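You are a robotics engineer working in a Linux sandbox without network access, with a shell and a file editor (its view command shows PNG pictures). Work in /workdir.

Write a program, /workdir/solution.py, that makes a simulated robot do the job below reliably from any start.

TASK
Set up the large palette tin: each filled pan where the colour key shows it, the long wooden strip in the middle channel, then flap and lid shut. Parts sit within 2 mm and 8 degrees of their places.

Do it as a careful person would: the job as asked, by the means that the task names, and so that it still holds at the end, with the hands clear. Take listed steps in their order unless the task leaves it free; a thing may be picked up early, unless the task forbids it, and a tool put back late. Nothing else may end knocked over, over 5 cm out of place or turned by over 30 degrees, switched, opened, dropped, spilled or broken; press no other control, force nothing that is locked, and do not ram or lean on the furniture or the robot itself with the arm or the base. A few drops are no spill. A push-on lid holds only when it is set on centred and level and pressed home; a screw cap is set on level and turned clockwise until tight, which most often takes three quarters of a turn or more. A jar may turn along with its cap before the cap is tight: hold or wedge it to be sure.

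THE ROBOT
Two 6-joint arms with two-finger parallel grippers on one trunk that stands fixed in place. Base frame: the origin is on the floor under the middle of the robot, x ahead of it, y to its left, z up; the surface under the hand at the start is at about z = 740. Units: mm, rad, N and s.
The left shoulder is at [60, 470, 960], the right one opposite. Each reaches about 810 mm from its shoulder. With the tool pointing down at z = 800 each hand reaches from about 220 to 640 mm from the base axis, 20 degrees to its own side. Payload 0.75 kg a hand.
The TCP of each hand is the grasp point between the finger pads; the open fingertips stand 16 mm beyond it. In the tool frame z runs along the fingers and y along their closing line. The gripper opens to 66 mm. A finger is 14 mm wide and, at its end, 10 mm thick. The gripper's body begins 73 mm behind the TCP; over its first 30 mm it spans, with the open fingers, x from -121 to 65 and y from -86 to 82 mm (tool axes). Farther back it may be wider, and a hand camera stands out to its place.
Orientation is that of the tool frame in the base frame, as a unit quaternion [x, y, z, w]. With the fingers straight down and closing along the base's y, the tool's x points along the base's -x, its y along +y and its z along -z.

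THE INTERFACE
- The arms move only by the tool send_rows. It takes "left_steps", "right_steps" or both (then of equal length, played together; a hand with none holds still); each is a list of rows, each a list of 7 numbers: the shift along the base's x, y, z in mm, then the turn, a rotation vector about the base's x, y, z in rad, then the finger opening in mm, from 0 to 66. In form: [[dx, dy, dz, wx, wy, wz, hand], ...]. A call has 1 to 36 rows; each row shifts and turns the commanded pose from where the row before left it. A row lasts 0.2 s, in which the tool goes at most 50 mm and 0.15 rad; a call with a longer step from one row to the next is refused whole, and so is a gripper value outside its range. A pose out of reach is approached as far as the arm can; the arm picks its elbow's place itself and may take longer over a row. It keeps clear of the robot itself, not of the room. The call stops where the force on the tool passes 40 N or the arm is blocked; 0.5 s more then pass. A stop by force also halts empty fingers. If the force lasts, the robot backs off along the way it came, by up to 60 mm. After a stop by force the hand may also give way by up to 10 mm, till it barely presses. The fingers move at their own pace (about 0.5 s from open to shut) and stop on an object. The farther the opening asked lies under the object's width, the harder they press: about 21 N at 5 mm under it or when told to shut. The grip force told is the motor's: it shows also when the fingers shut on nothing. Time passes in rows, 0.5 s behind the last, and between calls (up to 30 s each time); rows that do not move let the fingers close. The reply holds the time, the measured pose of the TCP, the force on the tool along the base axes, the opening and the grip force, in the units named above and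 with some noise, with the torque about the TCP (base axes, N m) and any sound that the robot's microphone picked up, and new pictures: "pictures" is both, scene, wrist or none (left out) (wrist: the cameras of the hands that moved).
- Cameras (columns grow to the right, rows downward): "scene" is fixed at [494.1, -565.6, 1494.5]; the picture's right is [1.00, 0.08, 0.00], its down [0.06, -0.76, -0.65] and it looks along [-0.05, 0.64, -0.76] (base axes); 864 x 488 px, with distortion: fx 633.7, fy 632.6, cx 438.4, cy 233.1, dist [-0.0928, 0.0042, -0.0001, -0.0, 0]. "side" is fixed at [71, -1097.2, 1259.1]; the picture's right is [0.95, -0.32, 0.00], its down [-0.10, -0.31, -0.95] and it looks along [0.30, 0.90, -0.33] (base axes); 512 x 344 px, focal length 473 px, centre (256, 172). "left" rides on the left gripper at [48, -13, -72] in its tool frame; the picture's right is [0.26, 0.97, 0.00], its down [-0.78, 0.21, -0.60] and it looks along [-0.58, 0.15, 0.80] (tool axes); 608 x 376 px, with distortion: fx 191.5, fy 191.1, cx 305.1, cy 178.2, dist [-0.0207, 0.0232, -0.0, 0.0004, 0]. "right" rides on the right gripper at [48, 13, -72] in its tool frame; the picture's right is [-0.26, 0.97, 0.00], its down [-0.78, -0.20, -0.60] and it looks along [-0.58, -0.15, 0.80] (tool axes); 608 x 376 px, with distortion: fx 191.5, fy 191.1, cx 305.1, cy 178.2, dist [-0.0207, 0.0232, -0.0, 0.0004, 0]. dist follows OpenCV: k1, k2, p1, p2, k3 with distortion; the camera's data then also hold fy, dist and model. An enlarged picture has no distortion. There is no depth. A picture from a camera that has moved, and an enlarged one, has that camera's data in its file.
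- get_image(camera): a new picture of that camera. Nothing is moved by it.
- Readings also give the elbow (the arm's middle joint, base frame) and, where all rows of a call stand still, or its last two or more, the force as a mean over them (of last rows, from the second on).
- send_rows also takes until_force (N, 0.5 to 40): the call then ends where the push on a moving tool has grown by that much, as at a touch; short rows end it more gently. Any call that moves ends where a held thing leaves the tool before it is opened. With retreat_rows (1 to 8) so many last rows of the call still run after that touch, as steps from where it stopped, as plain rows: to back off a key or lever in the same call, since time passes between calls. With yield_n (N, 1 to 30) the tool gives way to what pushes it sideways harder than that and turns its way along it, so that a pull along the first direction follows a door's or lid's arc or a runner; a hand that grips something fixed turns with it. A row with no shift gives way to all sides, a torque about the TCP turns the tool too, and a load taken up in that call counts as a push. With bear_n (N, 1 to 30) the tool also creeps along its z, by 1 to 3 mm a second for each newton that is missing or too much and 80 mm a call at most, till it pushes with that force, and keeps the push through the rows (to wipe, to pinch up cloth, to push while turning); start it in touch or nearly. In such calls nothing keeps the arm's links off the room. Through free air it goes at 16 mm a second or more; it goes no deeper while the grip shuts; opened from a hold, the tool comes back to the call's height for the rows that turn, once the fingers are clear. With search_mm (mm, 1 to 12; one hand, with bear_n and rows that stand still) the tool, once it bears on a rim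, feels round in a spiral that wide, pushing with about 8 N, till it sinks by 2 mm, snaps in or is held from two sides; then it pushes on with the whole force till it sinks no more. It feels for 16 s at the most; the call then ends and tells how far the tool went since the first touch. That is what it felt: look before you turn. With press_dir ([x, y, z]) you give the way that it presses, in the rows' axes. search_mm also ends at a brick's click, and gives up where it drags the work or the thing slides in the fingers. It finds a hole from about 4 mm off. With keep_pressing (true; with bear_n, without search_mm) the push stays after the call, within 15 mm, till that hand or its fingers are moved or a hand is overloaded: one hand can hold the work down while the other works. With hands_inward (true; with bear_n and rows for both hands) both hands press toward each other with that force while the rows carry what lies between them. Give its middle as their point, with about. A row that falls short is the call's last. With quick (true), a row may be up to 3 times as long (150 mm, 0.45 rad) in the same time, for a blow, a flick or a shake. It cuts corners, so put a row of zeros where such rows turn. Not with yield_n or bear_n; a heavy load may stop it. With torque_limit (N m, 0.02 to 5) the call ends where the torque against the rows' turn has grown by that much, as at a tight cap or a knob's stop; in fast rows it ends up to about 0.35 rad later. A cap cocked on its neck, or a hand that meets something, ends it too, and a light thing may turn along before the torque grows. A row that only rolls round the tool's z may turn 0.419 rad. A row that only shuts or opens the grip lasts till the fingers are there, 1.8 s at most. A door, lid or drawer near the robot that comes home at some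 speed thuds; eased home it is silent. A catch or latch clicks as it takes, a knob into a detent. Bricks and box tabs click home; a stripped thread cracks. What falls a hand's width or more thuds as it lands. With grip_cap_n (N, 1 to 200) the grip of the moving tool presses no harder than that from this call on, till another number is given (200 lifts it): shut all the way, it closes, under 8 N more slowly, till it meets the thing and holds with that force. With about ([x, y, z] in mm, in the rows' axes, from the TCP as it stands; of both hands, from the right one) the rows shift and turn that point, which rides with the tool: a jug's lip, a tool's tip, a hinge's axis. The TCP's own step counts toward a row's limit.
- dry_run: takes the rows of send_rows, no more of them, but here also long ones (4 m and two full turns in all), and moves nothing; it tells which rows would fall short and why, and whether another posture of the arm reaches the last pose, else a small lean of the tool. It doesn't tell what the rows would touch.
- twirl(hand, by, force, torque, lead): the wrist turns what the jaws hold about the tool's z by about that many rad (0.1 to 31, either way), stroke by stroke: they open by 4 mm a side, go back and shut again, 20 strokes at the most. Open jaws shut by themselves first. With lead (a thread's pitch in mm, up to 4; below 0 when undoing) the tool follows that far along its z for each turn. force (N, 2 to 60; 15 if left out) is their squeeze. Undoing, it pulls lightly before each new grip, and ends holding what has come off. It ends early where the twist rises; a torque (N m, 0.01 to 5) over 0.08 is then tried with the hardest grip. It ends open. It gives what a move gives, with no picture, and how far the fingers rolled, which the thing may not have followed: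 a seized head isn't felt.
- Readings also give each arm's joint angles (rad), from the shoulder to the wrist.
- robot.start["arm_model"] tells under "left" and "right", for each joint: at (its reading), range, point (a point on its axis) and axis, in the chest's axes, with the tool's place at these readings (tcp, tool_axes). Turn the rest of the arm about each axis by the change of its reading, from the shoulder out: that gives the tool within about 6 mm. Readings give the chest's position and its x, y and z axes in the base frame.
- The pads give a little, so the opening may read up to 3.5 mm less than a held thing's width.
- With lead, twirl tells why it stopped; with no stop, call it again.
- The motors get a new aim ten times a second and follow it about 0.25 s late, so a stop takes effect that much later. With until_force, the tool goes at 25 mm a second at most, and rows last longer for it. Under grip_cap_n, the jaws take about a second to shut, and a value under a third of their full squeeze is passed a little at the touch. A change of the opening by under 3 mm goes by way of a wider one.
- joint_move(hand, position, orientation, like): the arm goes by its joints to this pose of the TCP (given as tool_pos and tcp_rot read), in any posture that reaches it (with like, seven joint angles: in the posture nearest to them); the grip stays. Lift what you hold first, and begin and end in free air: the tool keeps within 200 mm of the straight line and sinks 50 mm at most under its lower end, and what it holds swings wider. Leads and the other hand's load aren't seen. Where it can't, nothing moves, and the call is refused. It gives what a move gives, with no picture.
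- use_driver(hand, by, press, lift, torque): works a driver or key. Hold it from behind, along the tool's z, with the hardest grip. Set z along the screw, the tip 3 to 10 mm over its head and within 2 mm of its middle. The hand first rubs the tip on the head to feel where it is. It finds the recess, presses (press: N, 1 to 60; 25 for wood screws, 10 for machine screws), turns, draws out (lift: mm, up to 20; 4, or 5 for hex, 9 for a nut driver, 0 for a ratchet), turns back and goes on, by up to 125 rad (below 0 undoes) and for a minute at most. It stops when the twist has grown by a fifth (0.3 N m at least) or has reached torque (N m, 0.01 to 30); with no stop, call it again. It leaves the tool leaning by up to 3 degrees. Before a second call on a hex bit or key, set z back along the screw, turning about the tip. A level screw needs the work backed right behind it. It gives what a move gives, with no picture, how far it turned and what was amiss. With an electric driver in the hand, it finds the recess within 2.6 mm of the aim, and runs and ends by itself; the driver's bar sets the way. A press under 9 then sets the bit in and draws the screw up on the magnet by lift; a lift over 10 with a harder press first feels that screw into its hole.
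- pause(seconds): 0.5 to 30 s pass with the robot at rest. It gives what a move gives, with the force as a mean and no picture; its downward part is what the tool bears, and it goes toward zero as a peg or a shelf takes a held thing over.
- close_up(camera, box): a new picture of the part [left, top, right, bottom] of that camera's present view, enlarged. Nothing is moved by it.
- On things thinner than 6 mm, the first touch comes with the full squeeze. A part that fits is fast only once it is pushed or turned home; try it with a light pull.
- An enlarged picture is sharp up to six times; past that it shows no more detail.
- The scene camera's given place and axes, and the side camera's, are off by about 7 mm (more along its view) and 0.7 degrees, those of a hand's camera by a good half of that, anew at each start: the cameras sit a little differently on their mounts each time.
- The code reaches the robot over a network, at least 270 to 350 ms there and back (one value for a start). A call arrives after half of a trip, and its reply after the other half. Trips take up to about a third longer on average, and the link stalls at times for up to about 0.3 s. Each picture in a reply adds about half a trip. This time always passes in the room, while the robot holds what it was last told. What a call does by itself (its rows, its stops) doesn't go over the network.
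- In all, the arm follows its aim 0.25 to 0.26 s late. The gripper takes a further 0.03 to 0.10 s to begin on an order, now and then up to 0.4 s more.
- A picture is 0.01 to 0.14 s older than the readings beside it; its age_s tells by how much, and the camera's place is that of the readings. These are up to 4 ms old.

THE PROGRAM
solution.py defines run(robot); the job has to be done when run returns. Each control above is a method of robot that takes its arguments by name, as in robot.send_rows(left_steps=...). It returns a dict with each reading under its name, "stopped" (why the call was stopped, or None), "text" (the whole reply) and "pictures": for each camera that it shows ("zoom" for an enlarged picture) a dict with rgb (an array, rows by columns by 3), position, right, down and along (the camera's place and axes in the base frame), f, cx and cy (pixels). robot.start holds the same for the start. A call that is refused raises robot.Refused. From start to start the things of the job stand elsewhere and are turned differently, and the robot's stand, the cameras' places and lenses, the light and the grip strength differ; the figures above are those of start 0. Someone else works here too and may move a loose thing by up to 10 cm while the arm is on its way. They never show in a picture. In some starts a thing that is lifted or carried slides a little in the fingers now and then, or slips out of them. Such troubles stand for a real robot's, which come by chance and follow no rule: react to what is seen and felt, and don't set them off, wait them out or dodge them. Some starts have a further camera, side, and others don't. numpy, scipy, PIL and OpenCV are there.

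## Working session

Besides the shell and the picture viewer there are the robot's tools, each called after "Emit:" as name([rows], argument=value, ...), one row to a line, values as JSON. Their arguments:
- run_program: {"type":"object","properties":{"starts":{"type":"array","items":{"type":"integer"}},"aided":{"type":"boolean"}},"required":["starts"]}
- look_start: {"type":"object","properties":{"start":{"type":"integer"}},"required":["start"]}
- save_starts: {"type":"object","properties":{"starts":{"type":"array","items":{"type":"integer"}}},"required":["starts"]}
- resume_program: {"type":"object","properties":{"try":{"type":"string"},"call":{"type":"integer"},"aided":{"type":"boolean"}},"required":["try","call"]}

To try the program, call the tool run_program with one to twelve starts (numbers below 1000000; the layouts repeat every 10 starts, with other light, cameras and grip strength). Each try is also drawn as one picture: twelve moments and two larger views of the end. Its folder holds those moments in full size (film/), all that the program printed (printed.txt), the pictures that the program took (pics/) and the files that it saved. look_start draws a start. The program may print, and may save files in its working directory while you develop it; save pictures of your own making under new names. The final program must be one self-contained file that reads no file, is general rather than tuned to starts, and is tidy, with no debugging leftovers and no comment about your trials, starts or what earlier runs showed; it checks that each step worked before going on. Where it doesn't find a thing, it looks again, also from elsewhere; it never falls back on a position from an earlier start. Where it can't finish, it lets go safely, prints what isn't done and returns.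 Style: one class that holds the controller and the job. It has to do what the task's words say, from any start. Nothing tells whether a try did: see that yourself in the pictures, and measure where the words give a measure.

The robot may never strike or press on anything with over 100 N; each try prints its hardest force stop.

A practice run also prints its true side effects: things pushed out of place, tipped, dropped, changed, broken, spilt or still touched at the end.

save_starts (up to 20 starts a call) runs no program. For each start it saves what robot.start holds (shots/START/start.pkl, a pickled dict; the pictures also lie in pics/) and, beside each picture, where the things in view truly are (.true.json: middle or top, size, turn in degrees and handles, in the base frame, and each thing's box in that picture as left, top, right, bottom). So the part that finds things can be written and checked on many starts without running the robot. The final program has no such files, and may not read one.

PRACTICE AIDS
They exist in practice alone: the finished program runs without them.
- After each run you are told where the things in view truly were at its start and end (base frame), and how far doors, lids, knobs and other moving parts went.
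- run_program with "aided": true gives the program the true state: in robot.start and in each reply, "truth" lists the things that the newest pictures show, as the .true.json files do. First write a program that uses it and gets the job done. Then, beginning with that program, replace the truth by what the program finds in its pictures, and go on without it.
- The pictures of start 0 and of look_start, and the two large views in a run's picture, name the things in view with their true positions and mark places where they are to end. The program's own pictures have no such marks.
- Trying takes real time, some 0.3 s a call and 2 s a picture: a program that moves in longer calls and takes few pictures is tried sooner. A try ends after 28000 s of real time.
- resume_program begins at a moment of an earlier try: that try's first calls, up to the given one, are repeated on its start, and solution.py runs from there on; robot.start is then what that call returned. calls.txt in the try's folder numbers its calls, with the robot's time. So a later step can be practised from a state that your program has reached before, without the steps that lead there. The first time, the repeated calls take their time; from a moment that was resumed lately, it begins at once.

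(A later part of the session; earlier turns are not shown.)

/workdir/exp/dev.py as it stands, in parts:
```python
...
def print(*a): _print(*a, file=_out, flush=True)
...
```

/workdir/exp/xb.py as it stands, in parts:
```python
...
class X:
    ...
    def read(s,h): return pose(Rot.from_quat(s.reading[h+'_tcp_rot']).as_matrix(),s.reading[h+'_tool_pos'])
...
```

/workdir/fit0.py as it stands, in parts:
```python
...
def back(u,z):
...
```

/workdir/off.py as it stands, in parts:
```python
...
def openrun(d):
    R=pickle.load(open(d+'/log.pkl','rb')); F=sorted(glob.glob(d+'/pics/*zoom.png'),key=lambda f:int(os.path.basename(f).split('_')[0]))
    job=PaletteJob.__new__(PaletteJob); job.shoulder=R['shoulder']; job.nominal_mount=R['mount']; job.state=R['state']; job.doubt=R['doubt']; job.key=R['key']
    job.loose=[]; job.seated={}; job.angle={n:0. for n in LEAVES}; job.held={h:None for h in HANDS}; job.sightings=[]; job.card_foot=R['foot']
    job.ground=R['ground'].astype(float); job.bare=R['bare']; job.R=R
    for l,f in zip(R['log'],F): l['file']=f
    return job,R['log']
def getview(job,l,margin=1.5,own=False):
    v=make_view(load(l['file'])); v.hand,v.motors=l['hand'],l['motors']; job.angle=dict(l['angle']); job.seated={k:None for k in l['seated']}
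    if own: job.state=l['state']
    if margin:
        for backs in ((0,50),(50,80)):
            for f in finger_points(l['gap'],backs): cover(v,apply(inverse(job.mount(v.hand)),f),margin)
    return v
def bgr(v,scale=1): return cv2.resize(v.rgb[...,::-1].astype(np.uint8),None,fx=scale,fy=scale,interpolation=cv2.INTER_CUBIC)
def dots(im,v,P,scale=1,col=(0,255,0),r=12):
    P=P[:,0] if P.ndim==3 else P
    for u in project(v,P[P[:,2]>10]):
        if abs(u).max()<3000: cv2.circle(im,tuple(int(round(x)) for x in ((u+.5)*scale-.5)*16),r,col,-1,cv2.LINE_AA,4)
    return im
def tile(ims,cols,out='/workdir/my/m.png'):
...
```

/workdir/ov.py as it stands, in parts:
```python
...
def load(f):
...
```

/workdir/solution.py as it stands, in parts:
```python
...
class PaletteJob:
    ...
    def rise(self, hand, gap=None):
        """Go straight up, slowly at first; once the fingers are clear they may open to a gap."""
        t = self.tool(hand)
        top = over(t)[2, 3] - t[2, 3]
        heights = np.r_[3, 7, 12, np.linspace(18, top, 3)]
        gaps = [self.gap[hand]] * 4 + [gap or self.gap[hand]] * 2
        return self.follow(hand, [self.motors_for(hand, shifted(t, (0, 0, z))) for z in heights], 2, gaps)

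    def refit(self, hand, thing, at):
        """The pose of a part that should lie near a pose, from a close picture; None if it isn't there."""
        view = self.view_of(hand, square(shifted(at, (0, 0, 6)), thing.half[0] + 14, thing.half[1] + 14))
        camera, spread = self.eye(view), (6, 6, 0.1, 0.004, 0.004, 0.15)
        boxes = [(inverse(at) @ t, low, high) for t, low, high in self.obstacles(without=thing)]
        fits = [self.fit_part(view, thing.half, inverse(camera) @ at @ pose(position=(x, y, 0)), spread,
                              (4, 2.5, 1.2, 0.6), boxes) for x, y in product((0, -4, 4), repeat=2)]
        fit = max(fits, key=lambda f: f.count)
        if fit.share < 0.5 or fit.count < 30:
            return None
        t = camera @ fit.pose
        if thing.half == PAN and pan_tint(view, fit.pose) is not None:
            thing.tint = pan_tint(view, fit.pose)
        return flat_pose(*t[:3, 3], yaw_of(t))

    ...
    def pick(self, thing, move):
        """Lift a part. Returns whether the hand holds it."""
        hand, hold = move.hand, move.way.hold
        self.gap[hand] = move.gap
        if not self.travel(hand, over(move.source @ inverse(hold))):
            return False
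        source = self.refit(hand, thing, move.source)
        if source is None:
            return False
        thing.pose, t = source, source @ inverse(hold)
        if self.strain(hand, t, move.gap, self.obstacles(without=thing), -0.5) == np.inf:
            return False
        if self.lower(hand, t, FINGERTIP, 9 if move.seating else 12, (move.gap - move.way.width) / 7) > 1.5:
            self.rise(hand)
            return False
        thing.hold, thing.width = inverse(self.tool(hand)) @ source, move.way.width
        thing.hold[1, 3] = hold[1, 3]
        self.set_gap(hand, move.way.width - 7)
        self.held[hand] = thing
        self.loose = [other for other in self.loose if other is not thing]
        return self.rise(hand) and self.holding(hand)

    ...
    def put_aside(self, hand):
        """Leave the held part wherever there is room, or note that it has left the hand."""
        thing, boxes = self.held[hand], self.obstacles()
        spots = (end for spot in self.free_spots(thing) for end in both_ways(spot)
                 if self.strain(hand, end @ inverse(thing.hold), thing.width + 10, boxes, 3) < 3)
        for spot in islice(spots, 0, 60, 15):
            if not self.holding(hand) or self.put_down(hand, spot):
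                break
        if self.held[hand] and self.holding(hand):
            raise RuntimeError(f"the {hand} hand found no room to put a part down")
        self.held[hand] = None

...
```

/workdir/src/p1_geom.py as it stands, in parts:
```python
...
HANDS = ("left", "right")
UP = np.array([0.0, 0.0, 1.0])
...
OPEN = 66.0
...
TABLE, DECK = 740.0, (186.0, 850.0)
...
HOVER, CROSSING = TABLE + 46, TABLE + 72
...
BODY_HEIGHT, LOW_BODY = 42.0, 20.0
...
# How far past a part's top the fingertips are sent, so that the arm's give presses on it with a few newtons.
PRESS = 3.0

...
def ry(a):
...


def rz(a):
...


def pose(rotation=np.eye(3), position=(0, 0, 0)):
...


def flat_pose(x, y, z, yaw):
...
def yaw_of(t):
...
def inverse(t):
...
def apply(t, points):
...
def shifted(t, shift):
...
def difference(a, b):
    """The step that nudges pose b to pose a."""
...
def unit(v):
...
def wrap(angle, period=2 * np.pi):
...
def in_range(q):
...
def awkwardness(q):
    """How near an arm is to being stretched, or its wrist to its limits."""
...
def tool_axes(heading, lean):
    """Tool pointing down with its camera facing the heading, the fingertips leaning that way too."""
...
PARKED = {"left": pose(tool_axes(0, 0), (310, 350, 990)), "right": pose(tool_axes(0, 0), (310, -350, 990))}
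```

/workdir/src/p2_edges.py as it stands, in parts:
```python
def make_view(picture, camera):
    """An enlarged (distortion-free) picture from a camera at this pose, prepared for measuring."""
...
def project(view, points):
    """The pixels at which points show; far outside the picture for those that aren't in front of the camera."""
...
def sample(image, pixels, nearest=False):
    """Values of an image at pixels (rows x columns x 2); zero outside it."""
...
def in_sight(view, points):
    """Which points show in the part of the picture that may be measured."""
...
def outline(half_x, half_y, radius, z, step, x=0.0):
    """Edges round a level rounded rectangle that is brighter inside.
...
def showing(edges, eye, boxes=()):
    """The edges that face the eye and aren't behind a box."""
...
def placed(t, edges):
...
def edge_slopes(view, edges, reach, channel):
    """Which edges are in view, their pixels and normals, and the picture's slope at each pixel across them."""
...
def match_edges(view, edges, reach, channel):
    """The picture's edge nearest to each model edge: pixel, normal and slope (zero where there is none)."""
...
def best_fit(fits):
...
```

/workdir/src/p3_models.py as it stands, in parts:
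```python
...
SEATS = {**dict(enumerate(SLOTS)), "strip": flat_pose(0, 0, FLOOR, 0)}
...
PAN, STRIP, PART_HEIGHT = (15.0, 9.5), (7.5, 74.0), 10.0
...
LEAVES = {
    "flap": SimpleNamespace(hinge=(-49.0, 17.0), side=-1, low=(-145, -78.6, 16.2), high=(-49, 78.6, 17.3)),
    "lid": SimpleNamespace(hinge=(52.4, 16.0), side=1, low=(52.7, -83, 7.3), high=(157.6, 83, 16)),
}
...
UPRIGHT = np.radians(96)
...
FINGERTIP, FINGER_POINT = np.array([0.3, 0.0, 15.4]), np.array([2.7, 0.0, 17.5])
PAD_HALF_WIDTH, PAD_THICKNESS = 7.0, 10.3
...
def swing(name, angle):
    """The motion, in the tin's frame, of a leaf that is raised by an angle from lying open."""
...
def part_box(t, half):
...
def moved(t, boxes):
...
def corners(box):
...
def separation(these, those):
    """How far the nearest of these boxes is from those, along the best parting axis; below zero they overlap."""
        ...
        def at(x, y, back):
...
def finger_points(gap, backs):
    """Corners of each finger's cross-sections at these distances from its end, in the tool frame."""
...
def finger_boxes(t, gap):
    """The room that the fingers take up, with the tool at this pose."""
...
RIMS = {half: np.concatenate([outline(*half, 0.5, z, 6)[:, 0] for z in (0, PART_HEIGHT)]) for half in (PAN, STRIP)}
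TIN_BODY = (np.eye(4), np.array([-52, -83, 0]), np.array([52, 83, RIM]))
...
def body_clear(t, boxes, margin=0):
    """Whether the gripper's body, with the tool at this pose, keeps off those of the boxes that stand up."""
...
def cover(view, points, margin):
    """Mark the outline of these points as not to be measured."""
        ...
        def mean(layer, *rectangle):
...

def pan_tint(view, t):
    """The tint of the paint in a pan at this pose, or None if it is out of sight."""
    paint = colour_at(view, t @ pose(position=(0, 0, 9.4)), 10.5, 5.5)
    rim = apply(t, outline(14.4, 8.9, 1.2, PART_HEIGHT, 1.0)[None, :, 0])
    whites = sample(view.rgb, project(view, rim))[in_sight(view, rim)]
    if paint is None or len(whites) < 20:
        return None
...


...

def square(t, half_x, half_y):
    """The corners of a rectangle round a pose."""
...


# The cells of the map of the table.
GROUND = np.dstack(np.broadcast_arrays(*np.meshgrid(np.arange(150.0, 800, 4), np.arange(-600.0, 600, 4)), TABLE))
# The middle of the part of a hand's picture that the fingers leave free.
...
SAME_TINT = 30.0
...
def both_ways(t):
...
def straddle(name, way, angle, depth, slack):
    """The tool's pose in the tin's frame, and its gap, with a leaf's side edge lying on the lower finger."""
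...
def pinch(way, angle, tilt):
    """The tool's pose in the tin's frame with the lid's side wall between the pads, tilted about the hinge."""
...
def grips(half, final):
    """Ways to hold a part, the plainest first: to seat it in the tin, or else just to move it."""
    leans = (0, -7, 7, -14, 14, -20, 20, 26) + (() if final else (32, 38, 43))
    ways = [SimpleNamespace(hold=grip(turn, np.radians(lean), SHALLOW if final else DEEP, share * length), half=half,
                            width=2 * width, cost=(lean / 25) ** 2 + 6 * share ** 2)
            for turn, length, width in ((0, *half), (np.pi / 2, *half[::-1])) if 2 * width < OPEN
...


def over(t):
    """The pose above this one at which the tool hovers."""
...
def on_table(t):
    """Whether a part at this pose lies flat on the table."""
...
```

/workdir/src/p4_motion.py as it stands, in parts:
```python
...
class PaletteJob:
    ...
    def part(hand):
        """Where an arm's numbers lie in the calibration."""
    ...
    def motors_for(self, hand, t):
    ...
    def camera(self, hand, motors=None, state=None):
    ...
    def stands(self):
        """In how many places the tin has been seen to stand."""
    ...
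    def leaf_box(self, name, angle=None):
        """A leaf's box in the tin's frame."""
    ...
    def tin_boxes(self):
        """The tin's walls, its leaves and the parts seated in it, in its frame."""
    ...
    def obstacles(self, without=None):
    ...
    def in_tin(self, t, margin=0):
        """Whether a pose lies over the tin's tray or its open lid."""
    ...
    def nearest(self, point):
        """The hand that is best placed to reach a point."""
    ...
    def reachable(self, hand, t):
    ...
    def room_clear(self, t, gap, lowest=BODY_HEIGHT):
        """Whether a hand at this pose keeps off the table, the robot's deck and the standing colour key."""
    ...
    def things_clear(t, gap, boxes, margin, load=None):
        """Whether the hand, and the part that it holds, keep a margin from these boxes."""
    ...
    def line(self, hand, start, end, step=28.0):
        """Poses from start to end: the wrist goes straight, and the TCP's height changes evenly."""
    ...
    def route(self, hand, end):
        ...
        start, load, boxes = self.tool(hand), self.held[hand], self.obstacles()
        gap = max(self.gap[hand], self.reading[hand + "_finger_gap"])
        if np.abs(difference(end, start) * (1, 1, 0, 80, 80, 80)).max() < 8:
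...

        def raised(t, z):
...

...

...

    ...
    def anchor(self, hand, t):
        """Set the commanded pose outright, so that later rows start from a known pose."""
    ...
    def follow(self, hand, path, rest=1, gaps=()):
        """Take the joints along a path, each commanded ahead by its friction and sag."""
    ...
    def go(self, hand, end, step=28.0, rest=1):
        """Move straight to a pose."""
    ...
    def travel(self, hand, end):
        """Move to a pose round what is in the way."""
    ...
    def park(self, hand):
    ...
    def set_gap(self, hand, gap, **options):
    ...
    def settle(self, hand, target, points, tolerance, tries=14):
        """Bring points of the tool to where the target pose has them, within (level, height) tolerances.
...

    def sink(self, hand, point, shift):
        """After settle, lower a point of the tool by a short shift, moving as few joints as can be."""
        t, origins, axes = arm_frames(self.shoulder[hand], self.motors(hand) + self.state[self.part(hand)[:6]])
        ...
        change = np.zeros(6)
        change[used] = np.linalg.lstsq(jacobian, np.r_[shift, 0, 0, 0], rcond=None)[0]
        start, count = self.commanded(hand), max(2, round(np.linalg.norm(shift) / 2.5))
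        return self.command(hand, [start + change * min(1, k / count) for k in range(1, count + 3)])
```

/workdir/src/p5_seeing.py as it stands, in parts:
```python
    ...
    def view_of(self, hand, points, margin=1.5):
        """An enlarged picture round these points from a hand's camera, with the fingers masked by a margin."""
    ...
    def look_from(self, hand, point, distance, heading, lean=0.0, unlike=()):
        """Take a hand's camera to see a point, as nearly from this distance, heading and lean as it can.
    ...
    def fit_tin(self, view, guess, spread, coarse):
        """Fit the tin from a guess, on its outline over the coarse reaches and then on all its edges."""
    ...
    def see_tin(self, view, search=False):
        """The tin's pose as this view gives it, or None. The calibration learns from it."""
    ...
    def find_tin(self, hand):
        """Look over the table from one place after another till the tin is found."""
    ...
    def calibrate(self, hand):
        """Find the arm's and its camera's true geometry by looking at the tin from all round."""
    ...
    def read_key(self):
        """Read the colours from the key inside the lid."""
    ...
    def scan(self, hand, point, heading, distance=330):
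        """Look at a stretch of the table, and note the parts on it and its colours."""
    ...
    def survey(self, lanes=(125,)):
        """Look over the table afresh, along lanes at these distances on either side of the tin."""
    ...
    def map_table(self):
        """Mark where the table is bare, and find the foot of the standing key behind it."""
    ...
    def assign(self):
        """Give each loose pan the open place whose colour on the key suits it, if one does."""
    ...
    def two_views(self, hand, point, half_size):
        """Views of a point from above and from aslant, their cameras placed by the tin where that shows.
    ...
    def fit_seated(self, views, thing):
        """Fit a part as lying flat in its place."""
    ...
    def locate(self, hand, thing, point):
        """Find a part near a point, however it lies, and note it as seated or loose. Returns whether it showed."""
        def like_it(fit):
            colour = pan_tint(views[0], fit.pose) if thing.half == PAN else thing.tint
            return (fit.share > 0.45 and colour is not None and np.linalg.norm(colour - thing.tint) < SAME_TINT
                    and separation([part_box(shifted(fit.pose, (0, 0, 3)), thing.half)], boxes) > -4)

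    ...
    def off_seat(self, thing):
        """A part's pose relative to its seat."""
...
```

```bash
cd /workdir && cat > src/p6_plan.py <<'E'

    # ---- Planning ---------------------------------------------------------------------------------

    def seat(self, place):
        """The pose of a part in its place."""
        return self.tin() @ SEATS[place]

    def strain(self, hand, t, gap, boxes, margin):
        """How awkward it is for a hand to come down to a pose from above; infinite if it can't."""
        q = self.motors_for(hand, t)
        if not (in_range(q) and self.reachable(hand, shifted(t, (0, 0, CROSSING - t[2, 3])))
                and self.room_clear(t, gap, LOW_BODY)
                and all(self.things_clear(shifted(t, (0, 0, z)), gap, boxes, margin) for z in (0, 14, 30))):
            return np.inf
        return awkwardness(q) + 3 * (not self.room_clear(t, gap))

    def release_height(self, load, at, boxes):
        """How near to its seat a part can be brought before the fingers would meet the tin or what is in it."""
        t = at @ inverse(load.hold)
        return next((z for z in np.arange(1.5, 14, 0.6)
                     if self.things_clear(shifted(t, (0, 0, z)), load.width + 5, boxes, 0.8)), 14.0)

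    def picks(self, thing, at, final, boxes):
        """The ways in which either hand can lift a part from a pose, the plainest first."""
        above = (at, np.array([-thing.half[0], -thing.half[1], 8]), np.array([*thing.half, 45]))
        if separation([above], boxes) < -1.5:
            return
        for way, hand, source in product(grips(thing.half, final), HANDS, both_ways(at)):
            name = (thing.place, hand, way.width, way.lean)
            for gap, margin, extra in ((way.width + 12, 2, 0), (way.width + 6, 0.8, 1.5)):
                cost = self.strain(hand, source @ inverse(way.hold), gap, boxes, margin)
                if cost < np.inf:
                    yield SimpleNamespace(hand=hand, way=way, source=source, gap=gap, name=name,
                                          cost=way.cost + cost + extra + self.attempts[name])
                    break

    def best_move(self, picks, target, boxes, seating):
        """The plainest of these picks that can put the part down at the target, or None."""
        best, (opening, margin) = None, (5, 0.5) if seating else (12, 4)
        for pick in picks:
            if best is not None and pick.way.cost + 0.25 * seating > best.cost:
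                break
            for end in both_ways(target):
                t = end @ inverse(pick.way.hold)
                if not self.reachable(pick.hand, t):
                    continue
                drop = self.release_height(pick.way, end, boxes) if seating else 0
                cost = pick.cost + drop / 6 + self.strain(pick.hand, shifted(t, (0, 0, drop)),
                                                          pick.way.width + opening, boxes, margin)
                tin_in_view = abs(apply(inverse(self.tin()) @ t, (35, 0, 0))[1]) < 83
                cost += 1.2 * (seating and not tin_in_view)
                if cost < (np.inf if best is None else best.cost):
                    best = SimpleNamespace(**{**vars(pick), "cost": cost}, target=end, seating=seating,
                                           action=self.transfer)
        return best

    def seating_move(self, thing, at=None):
        """How a part can go straight into its place, from where it lies or from a pose, with the flap open."""
        angle, self.angle["flap"] = self.angle["flap"], 0.0
        boxes = self.obstacles(without=thing)
        self.angle["flap"] = angle
        picks = self.picks(thing, thing.pose if at is None else at, True, boxes)
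        return self.best_move(picks, self.seat(thing.place), boxes, True)

    def room_round(self, points):
        """How far the bare table reaches round these points."""
        room = GROUND_CELL * cv2.distanceTransform(self.bare.astype(np.uint8), cv2.DIST_L2, 3)
        return sample(room, (np.atleast_2d(points)[None, :, :2] - GROUND[0, 0, :2]) / GROUND_CELL)[0]

    def free_spots(self, thing):
        """Poses on the bare table, clear of the open tin and the other parts, that a part may be left at."""
        tin, points = self.tin(), GROUND[::4, ::4].reshape(-1, 3)
        boxes = [part_box(other.pose, other.half) for other in self.loose if other is not thing]
        boxes.append((tin, np.array([-150, -90, 0]), np.array([160, 90, PART_HEIGHT])))
        room = self.room_round(points)
        reach = np.max([np.linalg.norm(points - shoulder, axis=1) for shoulder in self.shoulder.values()], axis=0)
        detour = np.linalg.norm(points - tin[:3, 3], axis=1) + np.linalg.norm(points - thing.pose[:3, 3], axis=1)
        for index in np.argsort(reach + 0.3 * detour - 2 * np.minimum(room, 36)):
            for yaw in np.radians((0, 90, 45, 135, 22, 68, 112, 158)) if room[index] > 20 else ():
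                t = flat_pose(*points[index], yaw_of(tin) + yaw)
                if (separation([part_box(t, thing.half)], boxes) > 14
                        and self.room_round(apply(t, RIMS[thing.half])).min() > 11):
                    yield t

    def relay_move(self, thing):
        """How a part can be moved to a spot from where it can go into its place, or else nearer to one."""
        boxes = self.obstacles(without=thing)
        picks, moves = list(islice(self.picks(thing, thing.pose, False, boxes), 30)), []
        for index, spot in enumerate(islice(self.free_spots(thing), 500) if picks else ()):
            move = self.best_move(picks, spot, boxes, False)
            if move is not None:
                onward = self.seating_move(thing, spot)
                move.cost += 20 + index / 100 if onward is None else onward.cost
                moves.append(move)
                if sum(move.cost < 20 for move in moves) >= 8 or len(moves) > 40:
                    break
        return min(moves, key=lambda move: move.cost, default=None)

    def touch(self, point, shift, turn, boxes):
        """The plainest way to set shut fingertips on a point and to shift and turn it, or None."""
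        best, motion = None, pose(rz(turn), point + shift) @ pose(position=-point)
        for lean, heading, hand in product((0, 0.12, -0.12, 0.25, -0.25, 0.4, 0.55, 0.7, 0.8), range(16), HANDS):
            if best is not None and 4 * lean ** 2 > best.cost:
                break
            axes, name = tool_axes(yaw_of(self.tin()) + heading * np.pi / 8, lean), (hand, heading, lean)
            first = pose(axes, point - axes @ (FINGERTIP + (np.sign(lean) * PAD_HALF_WIDTH, 0, 0)))
            cost = 4 * lean ** 2 + 0.2 * self.attempts[name] + self.strain(hand, first, 0, boxes, 0.5)
            if cost < (np.inf if best is None else best.cost) and self.strain(hand, motion @ first, 0, boxes, -4) < 9:
                best = SimpleNamespace(hand=hand, first=first, last=motion @ first, cost=cost, name=name,
                                       action=self.drag)
        return best

    def dragging(self, thing, shift, turn=0.0):
        """How a part can be drawn along under the fingertips."""
        point = apply(thing.pose, (0, 0, PART_HEIGHT))
        point[2] = (point[2] + corners(part_box(thing.pose, thing.half))[:, 2].max()) / 2
        return self.touch(point, shift, turn, self.obstacles(without=thing))

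    def homing_move(self, thing, within=8):
        """How a part that lies in the tin this near to its place can be drawn off the ribs into it."""
        off = self.off_seat(thing)
        if not self.in_tin(thing.pose) or np.hypot(*off[:2, 3]) > within:
            return None
        way = self.tin()[:3, :3] @ np.r_[off[:2, 2] * thing.half - off[:2, 3], 0]
        return self.dragging(thing, unit(way) * min(np.linalg.norm(way) + 4, 24), -1.3 * yaw_of(off))

    def freeing_move(self, thing):
        """How a part that no hand can pick up can be drawn to where one can."""
        if not on_table(thing.pose):
            return self.homing_move(thing, np.inf)
        boxes, options = self.obstacles(without=thing), []
        if next(self.picks(thing, thing.pose, False, boxes), None) is not None:
            return None
        least = min(3, separation([part_box(thing.pose, thing.half)], boxes))
        for length, angle in product((30, 45, 65, 90), np.arange(16) * np.pi / 8):
            way = rz(angle)[:, 0]
            swept = [part_box(shifted(thing.pose, u * length * way), thing.half) for u in np.linspace(0.2, 1, 5)]
            if separation(swept, boxes) >= least and self.room_round(swept[-1][0][:3, 3] + 10 * way)[0] > 8:
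                costs = [pick.cost for pick in islice(self.picks(thing, swept[-1][0], False, boxes), 4)]
                options += [(min(costs) + length / 30, length * way)] if costs else []
        moves = (self.dragging(thing, shift) for _, shift in sorted(options, key=lambda option: option[0]))
        return next(filter(None, moves), None)
E
cat > src/p7_handling.py <<'E'

    # ---- Picking up and putting down --------------------------------------------------------------

    def lower(self, hand, end, height, tolerance):
        """Lower the fingertips to a pose from a hover this high over it. Returns whether the way was free."""
        return (self.settle(hand, shifted(end, (0, 0, height)), FINGERTIP, (tolerance, 2.0))
                and self.sink(hand, FINGERTIP, self.too_high(hand, end)))

    def too_high(self, hand, end):
        return (apply(self.tool(hand), FINGERTIP) - apply(end, FINGERTIP))[2]

    def rise(self, hand, gap=None):
        """Go straight up, slowly at first; once the fingers are clear they may open to a gap."""
        t = self.tool(hand)
        heights = np.r_[3, 7, 12, np.linspace(18, over(t)[2, 3] - t[2, 3], 3)]
        gaps = [self.gap[hand]] * 4 + [gap or self.gap[hand]] * 2
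        return self.follow(hand, [self.motors_for(hand, shifted(t, (0, 0, z))) for z in heights], 2, gaps)

    def refit(self, hand, thing, at):
        """The pose of a part that should lie near a pose, from a close picture; None if it isn't there."""
        view = self.view_of(hand, square(shifted(at, (0, 0, 6)), thing.half[0] + 14, thing.half[1] + 14))
        tilt, boxes = 0.004 if on_table(at) else 0.02, self.obstacles(without=thing)
        fit = best_fit(fit_part([view], thing.half, at @ pose(position=(x, y, 0)), (6, 6, 0.1, tilt, tilt, 0.15),
                                (4, 2.5, 1.2), boxes) for x, y in product((0, -4, 4), repeat=2))
        fit = fit_part([view], thing.half, fit.pose, (2, 2, 0.3, tilt, tilt, 0.05), (1.2, 0.6, 0.4), boxes)
        colour = pan_tint(view, fit.pose) if thing.half == PAN else None
        if fit.share < 0.45 or fit.count < 30 or (colour is not None and not same_tint(colour, thing.tint)):
            return None
        return fit.pose

    def holding(self, hand):
        return abs(self.reading[hand + "_finger_gap"] - (self.held[hand].width - 1.5)) < 3.5

    def pick(self, thing, move):
        """Lift a part. Returns whether the hand holds it."""
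        hand, hold = move.hand, move.way.hold
        self.gap[hand] = move.gap
        source = self.refit(hand, thing, move.source) if self.travel(hand, over(move.source @ inverse(hold))) else None
        if source is None:
            return False
        thing.pose, t = source, source @ inverse(hold)
        if self.strain(hand, t, move.gap, self.obstacles(without=thing), -1.5) == np.inf:
            return False
        free = self.lower(hand, t, 13, (move.gap - move.way.width) / 7)
        if free and 1 < self.too_high(hand, t) < 3:
            free = self.sink(hand, FINGERTIP, self.too_high(hand, t))
        if not free or self.too_high(hand, t) > 1.8:
            self.rise(hand)
            return False
        thing.hold, thing.width = inverse(self.tool(hand)) @ source, move.way.width
        thing.hold[1, 3] = hold[1, 3]
        self.set_gap(hand, move.way.width - 7)
        self.held[hand] = thing
        self.forget(thing)
        return self.rise(hand) and self.holding(hand)

    def forget(self, thing):
        self.loose = [other for other in self.loose if other is not thing]
        self.seated.pop(thing.place, None)

    def check_hold(self, hand):
        """Measure how the hand holds its part, which may have slid or tipped between the pads."""
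        thing, tool = self.held[hand], self.tool(hand)
        top = tool @ thing.hold @ pose(position=(0, 0, PART_HEIGHT))
        view = self.view_of(hand, square(top, thing.half[0] + 8, thing.half[1] + 8), margin=0)
        pivot, along = pose(position=FINGERTIP), np.abs(thing.hold[0, :3]).round()
        spread = np.r_[(1, 1, 2) + 2 * along, 0.08 + 0.12 * along[1], 0.08 + 0.12 * along[0], 0.04]
        tip = 0.2 if thing.half == PAN else 0.06
        fit = best_fit(fit_part([view], thing.half, tool @ pivot @ pose(ry(pitch), (x, 0, 0)) @ inverse(pivot)
                                @ thing.hold, spread, (2.5, 1.5, 0.8, 0.4))
                       for pitch, x in product((0, tip, -tip), (0, 3, -3)))
        if fit.share > 0.5:
            thing.hold = inverse(tool) @ fit.pose

    def tin_near(self, hand, place):
        """The tin's pose, from a close picture round a place in it; None if it doesn't show there."""
        thing = self.held[hand]
        view = self.view_of(hand, square(shifted(self.seat(place), (0, 0, 12)), 65, 55 + 0.6 * thing.half[1]))
        cover(view, corners(part_box(self.tool(hand) @ thing.hold, thing.half)), 1.5)
        return self.see_tin(view)

    def let_go(self, hand, opening):
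        """Open the fingers by so much more than the part's width, and go up."""
        thing, self.held[hand] = self.held[hand], None
        thing.pose = self.tool(hand) @ thing.hold
        self.set_gap(hand, thing.width + opening)
        self.rise(hand, 50)

    def put_down(self, hand, spot):
        """Leave the held part on the table, if it can be brought there."""
        thing = self.held[hand]
        if self.travel(hand, over(spot @ inverse(thing.hold))) and self.holding(hand):
            self.check_hold(hand)
            if self.lower(hand, shifted(spot, (0, 0, 1)) @ inverse(thing.hold), 8, 3) and self.holding(hand):
                self.let_go(hand, 10)

    def put_aside(self, hand):
        """Leave the held part wherever there is room, or note where it has left the hand."""
        thing, boxes = self.held[hand], self.obstacles()
        spots = (end for spot in self.free_spots(thing) for end in both_ways(spot)
                 if self.strain(hand, end @ inverse(thing.hold), thing.width + 10, boxes, 3) < 4)
        for spot in islice(spots, 0, 60, 15) if self.holding(hand) else ():
            self.put_down(hand, spot)
            if self.held[hand] is None or not self.holding(hand):
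                break
        if self.held[hand] is not None:
            if self.holding(hand):
                raise RuntimeError(f"the {hand} hand found no room to put a part down")
            thing.pose, self.held[hand] = self.tool(hand) @ thing.hold, None

    def put_in(self, hand, local):
        """Let the held part down at a pose in the tin's frame, once pictures show that it hovers right over it."""
        def aim(height):
            return shifted(tin @ local, (0, 0, height)) @ inverse(thing.hold)

        def miss():
            return np.abs(apply(self.tool(hand) @ thing.hold, ends) - apply(tin @ local, ends))[:, :2].max()

        thing, tin, blind = self.held[hand], self.tin(), False
        ends, tolerance = [(0, s * thing.half[1], 0) for s in (-1, 1)], 1.2 if thing.half == PAN else 0.7
        for attempt in range(9):
            close = attempt > 0 and miss() < 7
            there = (self.settle(hand, aim(14), apply(thing.hold, ends), (0.7 * tolerance, 2.0)) if close
                     else self.travel(hand, aim(24)))
            if not (there and self.holding(hand)):
                return
            seen = self.tin_near(hand, thing.place)
            if seen is None and not blind:
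                close, point = False, self.seat(thing.place)[:3, 3]
                blind = self.look_from(hand, point, 150, yaw_of(self.tool(hand) @ pose(ry(np.pi))), 0.3)
                seen = self.tin_near(hand, thing.place)
                if seen is None:
                    self.find_tin(hand)
                    seen, blind = self.tin(), False
            tin = tin if seen is None else seen
            self.check_hold(hand)
            if close and miss() < tolerance * (0.9 + attempt / 10):
                drop = self.release_height(thing, tin @ local, moved(tin, self.tin_boxes()))
                if self.sink(hand, apply(thing.hold, (0, 0, 0)), self.too_high(hand, aim(drop))) and self.holding(hand):
                    self.let_go(hand, 5 if drop > 3 else 8)
                return

    def transfer(self, thing, move):
        """Pick a part up and put it where the move says, or else aside."""
        local = inverse(self.tin()) @ move.target
        if self.pick(thing, move):
            if move.seating:
                self.put_in(move.hand, local)
            else:
                self.put_down(move.hand, move.target)
        if self.held[move.hand] is not None:
            self.put_aside(move.hand)

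    def press(self, touch):
        """Press shut fingertips down and draw them along, as a touch says."""
        hand, first, last = touch.hand, shifted(touch.first, -PRESS * UP), shifted(touch.last, -PRESS * UP)
        self.gap[hand] = 0
        if self.travel(hand, over(first)):
            if self.lower(hand, first, 10, 2):
                step = max(1.5, np.linalg.norm((last - first)[:3, 3]) / 12)
                self.follow(hand, [self.motors_for(hand, t) for t in self.line(hand, first, last, step)], 2)
            self.rise(hand, 50)

    def drag(self, thing, move):
        """Draw a part along under the fingertips."""
        self.press(move)
        thing.pose = move.last @ inverse(move.first) @ thing.pose
E
cat > src/p8_leaves.py <<'E'

    # ---- The flap and the lid ---------------------------------------------------------------------

    def leaf_plan(self, name, hand, steps):
        """A hand's way through these steps (leaf's angle, pose in the tin's frame, gap), with its cost.

        None if the arm can't follow them, or if the hand would touch anything but the leaf.
        """
        tin, other = self.tin(), "lid" if name == "flap" else "flap"
        fixed = moved(tin, (TIN_BODY, self.leaf_box(other))) + [part_box(t.pose, t.half) for t in self.loose]
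        path = np.array([self.motors_for(hand, tin @ local) for _, local, _ in steps])
        if len(path) < 2 or not in_range(path) or np.abs(np.diff(path, axis=0)).max() > 0.7:
            return None
        for angle, local, gap in steps:
            if not (self.room_clear(tin @ local, gap, LOW_BODY + 8) and self.things_clear(tin @ local, gap, fixed, 0.5)
                    and body_clear(local, [self.leaf_box(name, angle)])):
                return None
        low = not all(self.room_clear(tin @ local, gap) for _, local, gap in steps)
        return SimpleNamespace(hand=hand, steps=steps, cost=max(awkwardness(q) for q in path) + 1.5 * low)

    def best_leaf_plan(self, name, ways, steps_of):
        """The plainest plan among these ways to handle a leaf."""
        best = None
        for way in ways:
            way.name = (name, self.angle[name] == 0, way.side, way.radius)
            way.cost += self.attempts[way.name]
        for way in sorted(ways, key=lambda way: way.cost):
            if best is not None and way.cost >= best.cost:
                break
            steps = steps_of(way)
            for plan in filter(None, (self.leaf_plan(name, hand, steps) for hand in HANDS)):
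                if best is None or plan.cost + way.cost < best.cost:
                    best, plan.cost, plan.way = plan, plan.cost + way.cost, way
        if best is None:
            raise RuntimeError(f"neither hand can swing the {name}")
        return best

    def straddling(self, name, end, slack):
        """The plan to swing a leaf to an angle by its side edge, between fingers that have so much slack."""
        def steps_of(way):
            steps, depth = [], 26.0
            for angle in np.linspace(self.angle[name], end, round(abs(end - self.angle[name]) / 0.1) + 2):
                while depth > 5:
                    t, gap = straddle(name, way, angle, depth, slack)
                    gap += 0 if slack else 5
                    fingers = finger_boxes(t, gap)
                    if (gap <= OPEN and min(corners(box)[:, 2].min() for box in fingers[:2]) > 1
                            and separation(fingers, [TIN_BODY]) > 1.5):
                        steps.append((angle, t, gap))
                        break
                    depth -= 0.6 if depth < 12 else 2
            return steps

        ways = [SimpleNamespace(side=side, radius=radius, flip=flip, roll=roll,
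                                axis=unit((np.tan(skew), -side * np.sin(lean), -np.cos(lean))),
                                cost=abs(radius - 70) / 40 + 2 * (1 - roll) + 2 * abs(skew) + 4 * abs(lean - 0.58))
                for side, radius, flip, roll, skew, lean in product(
                    (1, -1), (70, 82, 56, 42), (1, -1), (1, 0.7), (0, 0.2, -0.2, 0.4, -0.4), (0.62, 0.52, 0.75))]
        return self.best_leaf_plan(name, ways, steps_of)

    def pinching(self):
        """The plan to raise the lid by its side wall, for it lies too low to get a finger under it."""
        def steps_of(way):
            return [(u * UPRIGHT, pinch(way, u * UPRIGHT, way.first + u * (way.last - way.first)), 16)
                    for u in np.linspace(0, 1, 18)]

        ways = [SimpleNamespace(side=side, radius=radius, heading=heading, first=first, last=last, lean=lean,
                                cost=abs(radius - 80) / 40 + 2 * abs(first - 0.1) + 2 * abs(last - 1.15) + 5 * lean)
                for side, radius, heading, first, last, lean in product(
                    (1, -1), (80, 62, 45), (0, np.pi), (0.1, 0.3, 0.5), (1.15, 0.95, 0.8), (0, 0.15, 0.3))]
        return self.best_leaf_plan("lid", ways, steps_of)

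    def approach(self, plan, offset):
        """Take a hand to where its plan starts, but for an offset, and check the tin's place from there.

        Returns whether it got there and the tin still stands where the plan has it.
        """
        tin, (_, first, _) = self.tin(), plan.steps[0]
        self.attempts[plan.way.name] += 1
        if not self.travel(plan.hand, shifted(tin @ first, offset)):
            return False
        view = self.view_of(plan.hand, square(self.tool(plan.hand) @ pose(position=FINGERTIP), 90, 110))
        self.see_tin(view)
        return np.linalg.norm((self.tin() @ first - tin @ first)[:3, 3]) < 8

    def play(self, plan, gaps):
        """Take the hand through a plan's steps, with or without their gaps."""
        path = [self.motors_for(plan.hand, self.tin() @ local) for _, local, _ in plan.steps]
        return self.follow(plan.hand, path, 3, [gap for _, _, gap in plan.steps] if gaps else ())

    def withdraw(self, hand):
        """Draw the fingers back off a standing leaf."""
        self.go(hand, self.tool(hand) @ pose(position=(0, 0, -45)), step=6)

    def raise_leaf(self, name):
        """Stand a leaf up, pinching it so lightly that it can turn between the pads. Returns the hand."""
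        plan = self.pinching() if name == "lid" else self.straddling(name, UPRIGHT, 0)
        hand, (_, first, gap) = plan.hand, plan.steps[0]
        aside = self.tin()[:3, 1] * 9 * plan.way.side * (name == "flap")
        self.gap[hand] = gap
        if not self.approach(plan, aside + 36 * UP):
            return hand
        entry = shifted(self.tin() @ first, aside)
        if self.lower(hand, entry, 12, 1.5) and self.too_high(hand, entry) < 3:
            if name == "flap":
                self.go(hand, self.tin() @ first, step=3)
            self.set_gap(hand, 0, grip_cap_n=2)
            self.play(plan, gaps=False)
            self.set_gap(hand, 22, grip_cap_n=200)
            self.angle[name] = UPRIGHT
            self.withdraw(hand)
        else:
            self.rise(hand)
        return hand

    def lower_leaf(self, name, end):
        """Ease a standing leaf to an angle between the open fingers. Returns the hand."""
        plan = self.straddling(name, end, 6)
        hand, first, last = plan.hand, plan.steps[0][1], plan.steps[-1][1]
        self.gap[hand] = 56
        if self.approach(plan, -58 * (self.tin() @ first)[:3, 2]) and self.go(hand, self.tin() @ first, step=8):
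            self.play(plan, gaps=True)
            self.angle[name] = end
            if end == UPRIGHT:
                self.set_gap(hand, 40)
                self.withdraw(hand)
            else:
                self.go(hand, self.tin() @ shifted(last, (0, 14 * plan.way.side, -6 * (end > 0))), step=1.5)
                self.rise(hand)
        return hand

    def see_leaf(self, hand, name):
        """Look along a leaf's hinge, and note where the tin is and at what angle the leaf stands."""
        leaf, tin = LEAVES[name], self.tin()
        point = apply(tin, (leaf.hinge[0], 0, 35))
        bearing = self.bearing(hand, point)
        heading = bearing + wrap(yaw_of(tin) + np.pi / 2 - bearing, np.pi)
        expected, self.angle[name] = self.angle[name], UPRIGHT
        if not self.look_from(hand, point, 290, heading, 0.35):
            raise RuntimeError(f"the {name} could not be looked at")
        view = self.view_of(hand, square(flat_pose(*point, yaw_of(tin)), 125, 105), margin=3)
        self.angle[name] = expected
        self.see_tin(view)
        self.angle[name] = leaf_angle(view, self.tin(), name)

    def set_leaf(self, name, goal):
        """Bring a leaf to lie open, to stand or to lie shut."""
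        for _ in range(7):
            if abs(self.angle[name] - goal) < 0.22:
                return
            if self.angle[name] > 2.4:
                break
            hand = self.raise_leaf(name) if self.angle[name] == 0 else self.lower_leaf(name, goal)
            self.see_leaf(hand, name)
        raise RuntimeError(f"the {name} could not be swung")

    def press_lid(self):
        """Press the shut lid home near its free edge."""
        point = apply(self.tin() @ swing("lid", np.pi), (LEAVES["lid"].high[0] - 20, 0, LEAVES["lid"].low[2]))
        touch = self.touch(point, np.zeros(3), 0.0, [])
        if touch is not None:
            self.press(touch)
E
cat > src/p9_job.py <<'E'

    # ---- The job ----------------------------------------------------------------------------------

    def due(self):
        """The known parts whose turn it is: the pans, and the strip once they are all in."""
        pans_in = all(place in self.seated for place in self.key)
        return [thing for thing in self.loose if thing.place is not None and self.attempts[thing.place] < 14
                and (thing.half == PAN or pans_in)]

    def under_flap(self, thing):
        _, low, high = self.leaf_box("flap", 0)
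        return on_table(thing.pose) and separation([part_box(thing.pose, thing.half)],
                                                   [(self.tin(), low * (1, 1, 0), high)]) < 6

    def next_move(self):
        """The next part to handle and its move, or None. What lies astray in the tin comes first."""
        due = self.due()
        astray = [thing for thing in due if not on_table(thing.pose)]
        in_the_open = [thing for thing in due if not self.under_flap(thing)]
        for things, plan in ((astray, self.homing_move), (astray, self.seating_move), (astray, self.relay_move),
                             (astray, self.freeing_move), (due, self.seating_move), (due, self.relay_move),
                             (in_the_open, self.freeing_move)):
            moves = []
            for thing in things:
                move = plan(thing)
                if move is not None:
                    moves.append((thing, move))
                    if move.cost < 2.5:
                        break
            if moves:
                return min(moves, key=lambda pair: pair[1].cost)
        return None

    def carry_out(self, thing, move):
        """Make a move, and see where the part has come to lie."""
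        self.attempts.update((thing.place, move.name))
        move.action(thing, move)
        self.follow_up(move.hand, thing)

    def follow_up(self, hand, thing):
        """Find a part where it should be, or else wherever it is."""
        self.forget(thing)
        if not self.locate(hand, thing, thing.pose[:3, 3]):
            self.survey()
            self.search_on_tin(thing)

    def known(self, place):
        return place in self.seated or any(thing.place == place for thing in self.loose)

    def search_on_tin(self, thing):
        """Look for a missing part in the tin and on its leaves."""
        for x, y in product((0, -97, 105), (-40, 40)):
            point = apply(self.tin(), (x, y, 0))
            if self.known(thing.place) or self.locate(self.nearest(point), thing, point):
                return

    def search_everywhere(self):
        """Look farther out on the table, and on the tin, for the parts that are missing."""
        self.survey(lanes=(260, 90))
        for place in SEATS:
            half = STRIP if place == "strip" else PAN
            self.search_on_tin(SimpleNamespace(place=place, half=half, tint=self.key.get(place, 0)))

    def clear_under_flap(self):
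        """Stand the flap up, move what lies under it out into the open, and lay it back."""
        if all(map(self.known, SEATS)) and not any(map(self.under_flap, self.loose)):
            return
        self.set_leaf("flap", UPRIGHT)
        for side in (-1, 1):
            point = apply(self.tin(), (-100, 40 * side, 0))
            self.scan(self.nearest(point), point, yaw_of(self.tin()), 240)
        self.map_table()
        self.assign()
        for _ in range(12):
            covered = [thing for thing in self.loose if thing.place is not None and self.under_flap(thing)]
            moves = ((thing, plan(thing)) for plan in (self.relay_move, self.freeing_move) for thing in covered)
            choice = next((pair for pair in moves if pair[1] is not None), None)
            if choice is None:
                break
            self.carry_out(*choice)
        self.set_leaf("flap", 0.0)

    def all_sit(self):
        """Whether every part is in its place, by a fresh look at them all."""
        if len(self.seated) == len(SEATS):
            hand = self.nearest(self.tin()[:3, 3])
            views = self.two_views(hand, apply(self.tin(), (0, 0, 14)), 85)
            for thing in list(self.seated.values()):
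                thing.pose = self.seat(thing.place)
                if not views or self.fit_seated(views, thing).share < 0.75:
                    self.follow_up(hand, thing)
        return len(self.seated) == len(SEATS)

    def fill(self):
        """Put the pans and then the strip into the tin."""
        remedies = [self.clear_under_flap, self.search_everywhere] * 3
        while not self.all_sit():
            choice = self.next_move()
            if choice is not None:
                self.carry_out(*choice)
            elif remedies:
                remedies.pop(0)()
            else:
                raise RuntimeError("some parts could not be found or seated")

    def prepare(self):
        """Calibrate both arms, read the key and find the parts."""
        for hand in HANDS:
            self.anchor(hand, PARKED[hand])
        for hand in HANDS:
            self.calibrate(hand)
        self.read_key()
        self.survey()

    def shut(self):
        """Shut the flap and then the lid."""
        for name in LEAVES:
            self.set_leaf(name, np.pi)
        self.press_lid()

    def work(self):
        self.prepare()
        self.fill()
        self.shut()
        for hand in HANDS:
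            self.park(hand)
E
python3 - <<'E'
def sub(path, old, new):
    s=open(path).read(); assert s.count(old)>=1,(path,old[:60]); open(path,'w').write(s.replace(old,new))
p='/workdir/src/p3_models.py'
sub(p,'''GROUND = np.dstack(np.broadcast_arrays(*np.meshgrid(np.arange(150.0, 800, 4), np.arange(-600.0, 600, 4)), TABLE))''','''GROUND_CELL = 4.0
GROUND = np.dstack(np.broadcast_arrays(*np.meshgrid(np.arange(150, 800, GROUND_CELL),
                                                    np.arange(-600, 600, GROUND_CELL)), TABLE))''')
sub(p,'''share * length), half=half,
                            width=2 * width, cost''','''share * length), half=half,
                            width=2 * width, lean=lean, cost''')
sub(p,'def pan_tint(','''def same_tint(a, b):
    return np.linalg.norm(a - b) < SAME_TINT


def pan_tint(''')
sub(p,'def square(','''def leaf_angle(view, tin, name):
    """The angle at which a leaf's outline meets the most edges in a view, rounded to lying open or shut."""
    leaf = LEAVES[name]
    (near, _, _), (far, side, _) = leaf.low, leaf.high
    rim = np.concatenate([outline((far - near) / 2, side, 8.5, z, 4, (near + far) / 2)
                          for z in (leaf.low[2], leaf.high[2])])
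    rim = rim[np.abs(rim[:, 0, 0] - leaf.hinge[0]) > 15]
    angles, scores = np.radians(np.arange(0, 181, 1.5)), []
    for angle in angles:
        usable, _, _, slopes = edge_slopes(view, placed(tin @ swing(name, angle), rim), 2, "pale")
        scores.append(np.minimum(np.abs(slopes).max(axis=1) / 0.06, 1)[usable].sum() / max(usable.sum(), 30))
    angle = angles[np.argmax(scores)]
    return 0.0 if angle < 0.2 else np.pi if angle > np.pi - 0.1 else angle


def square(''')
sub('/workdir/src/p5_seeing.py','np.linalg.norm(colour - thing.tint) < SAME_TINT','same_tint(colour, thing.tint)')
sub('/workdir/src/p1_geom.py','PRESS = 3.0','PRESS = 4.0')
p='/workdir/src/p4_motion.py'
sub(p,'''    def sink(self, hand, point, shift):
        """After settle, lower a point of the tool by a short shift, moving as few joints as can be."""''','''    def sink(self, hand, point, depth):
        """After settle, lower a point of the tool a short way, moving as few joints as can be."""''')
sub(p,'np.r_[shift, 0, 0, 0], rcond','(0, 0, -depth, 0, 0, 0), rcond')
sub(p,'round(np.linalg.norm(shift) / 2.5)','round(depth / 2.5)')
s=open('/workdir/off.py').read()
s=s.replace("job.sightings=[];","job.sightings=[]; job.attempts=Counter();")
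s=s[:s.index('def getview')]+'''def getview(job,l,margin=1.5,own=False):
    if own: job.state=l['state']
    v=make_view(load(l['file']),job.camera(l['hand'],l['motors'])); v.hand,v.motors=l['hand'],l['motors']; job.angle=dict(l['angle'])
    job.seated={k:SimpleNamespace(half=STRIP if k=='strip' else PAN,place=k) for k in l['seated']}
    if margin:
        for backs in ((0,50),(50,80)):
            for f in finger_points(l['gap'],backs): cover(v,apply(job.tool(v.hand,v.motors),f),margin)
    return v
def at_of(l,z=740):
    p=l['points']; c=p.mean(0); d=p[2]-p[0]
    return flat_pose(c[0],c[1],z,np.arctan2(d[1],d[0]))
'''+s[s.index('def bgr'):].replace("project(v,P[P[:,2]>10])","project(v,P)")
open('/workdir/off.py','w').write(s)
E
cat > t26.py <<'E'
exec(open('off.py').read())
import glob,time
job,L=openrun(glob.glob('runs/021*')[0])
by={l['n']:l for l in L}; ns=sorted(by)
# tin fits with the new model
out=[]
for n in ns:
    if n>335: break
    l=by[n]
    if len(l['state'])<27: continue
    v=getview(job,l,own=True); f=job.fit_tin(v,job.tin(),(4,4,1,.006,.006,.04),())
    out.append('%d:%.2f/%d'%(n,f.share,f.count))
print(' '.join(out))
for nr in (80,99,116,137,155,193,262,284,314,337,352,387,407,442):
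    l=by[nr]; v=getview(job,l,own=True); at=at_of(l); job.view_of=lambda *a,**k:v
    th=SimpleNamespace(half=PAN,tint=np.zeros(3)); SAME_TINT=1e3
    old=fit_part; fs=[]
    def fit_part(*a,**k):
        f=old(*a,**k); fs.append(f); return f
    r=job.refit('left',th,at); fit_part=old
    c=pan_tint(v,fs[-1].pose); d=sorted((round(float(np.linalg.norm(c-k))),p) for p,k in job.key.items())
    print(nr,r is not None,fs[-1].pose[:3,3]-at[:3,3],'%.2f'%fs[-1].share,d[:3])
E
python3 t26.py
```

```text
5:0.96/680 7:0.47/327 9:0.97/579 11:0.95/703 13:0.94/576 15:0.95/512 18:0.12/98 19:0.99/525 21:0.77/501 23:0.92/602 25:0.98/728 27:0.94/529 29:0.93/530 31:0.95/372 33:1.00/66 35:1.00/312 37:0.94/356 39:0.94/100 42:1.00/65 44:0.97/305 46:0.98/375 48:0.99/116 51:0.00/0 62:1.00/66 64:0.96/368 66:0.91/370 68:0.96/100 71:1.00/64 73:0.97/303 75:0.98/372 77:0.99/115 80:0.00/0 86:0.57/26 87:0.75/145 97:0.72/162 99:0.00/0 105:0.51/25 106:0.82/111 114:0.72/129 116:1.00/11 122:0.47/17 123:0.64/184 135:0.66/198 137:0.00/0 144:0.70/28 145:0.75/275 153:0.79/290 155:0.75/9 163:0.46/24 164:0.62/191 170:0.60/192 173:0.00/0 175:1.00/64 177:0.92/231 179:0.95/346 181:0.99/121 184:1.00/67 186:0.95/264 188:0.91/346 190:0.94/109 193:0.00/0 201:0.66/49 202:0.74/163 209:0.76/229 218:0.63/130 224:0.78/166 230:0.78/161 236:0.61/121 244:1.00/63 246:0.89/211 248:0.69/235 250:0.99/114 253:1.00/66 255:0.64/174 257:0.56/219 259:0.48/54 262:0.00/0 269:0.44/28 270:0.65/189 282:0.48/126 284:0.00/0 292:0.36/16 293:0.67/144 304:0.68/136 312:0.37/48 314:0.00/0 322:0.39/32 323:0.81/256 335:0.77/296
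80 True [-2.56  0.06 -0.14] 0.92 [(4, 3), (28, 2), (30, 6)]
99 True [-0.89  0.27 -0.53] 0.99 [(5, 5), (27, 4), (30, 2)]
116 True [-1.5   0.27 -0.61] 0.99 [(5, 2), (30, 5), (37, 3)]
137 True [0.61 0.12 0.02] 0.91 [(3, 4), (20, 5), (30, 2)]
155 True [-1.03  0.59 -0.44] 0.99 [(5, 11), (42, 12), (49, 10)]
193 True [-0.77 -1.21 -0.09] 0.88 [(4, 7), (29, 8), (52, 3)]
262 True [-0.73 -0.5   0.19] 0.87 [(4, 1), (50, 3), (54, 0)]
284 True [-0.81  0.21 -0.35] 1.00 [(1, 0), (31, 4), (42, 5)]
314 True [-1.   -0.44 -0.58] 0.90 [(9, 9), (27, 10), (28, 8)]
337 True [ 1.06  0.07 -0.3 ] 0.61 [(3, 6), (27, 3), (27, 4)]
352 True [0.77 1.45 0.3 ] 0.60 [(3, 6), (26, 3), (28, 4)]
387 True [0.85 1.09 0.45] 0.61 [(4, 6), (26, 3), (27, 4)]
407 True [0.74 1.11 0.66] 0.61 [(5, 6), (25, 3), (27, 4)]
442 True [1.81 1.26 0.06] 0.45 [(5, 6), (25, 3), (27, 4)]
```

```bash
cd /workdir && cat > t27.py <<'E'
exec(open('off.py').read())
import glob,time
job,L=openrun(glob.glob('runs/021*')[0])
by={l['n']:l for l in L}; ns=sorted(by)
ims=[]
for n in (123,164,270,293):
    l=by[n]; v=getview(job,l,own=True); th=SimpleNamespace(**l['held'])
    cover(v,corners(part_box(job.tool(v.hand,v.motors)@th.hold,th.half)),1.5)
    f=job.fit_tin(v,job.tin(),(4,4,1,.006,.006,.04),()); f2=job.fit_tin(v,job.tin(),(4,4,1,.006,.006,.04),(9,6,4))
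    print(n,'%.2f/%d %.2f/%d'%(f.share,f.count,f2.share,f2.count),difference(f.pose,job.tin())*[1,1,1,57,57,57],difference(f2.pose,job.tin())[:3])
    every=np.concatenate(list(TIN_EDGES.values())); boxes=[(t,lo+.5,hi-(.5,.5,1)) for t,lo,hi in job.tin_boxes()]
    e=placed(f.pose,showing(every,apply(inverse(f.pose),v.camera[:3,3]),boxes)); e=e[in_sight(v,e[:,0])]
    us,px,nm,sl=match_edges(v,e,3,'pale'); ok=(sl>0)&(np.linalg.norm(px-project(v,e[:,0]),axis=1)<1.2)
    im=bgr(v); dots(im,v,e[us&ok],1,(0,255,0),20); dots(im,v,e[us&~ok],1,(0,0,255),24); ims.append(im)
tile(ims,2)
E
python3 t27.py
```

```text
123 0.66/181 0.67/184 [ 0.38  0.6  -0.03 -0.02 -0.01  0.08] [ 0.39  0.62 -0.09]
164 0.66/196 0.69/203 [-0.02 -0.29  0.21 -0.1   0.29  0.11] [-0.05 -0.22  0.11]
270 0.68/187 0.73/201 [ 0.45 -1.94  0.08  0.12  0.09 -0.2 ] [ 0.62 -2.13 -0.35]
293 0.70/141 0.71/142 [ 0.37 -1.48 -0.29 -0.02  0.19 -0.29] [ 0.37 -1.48 -0.29]
```

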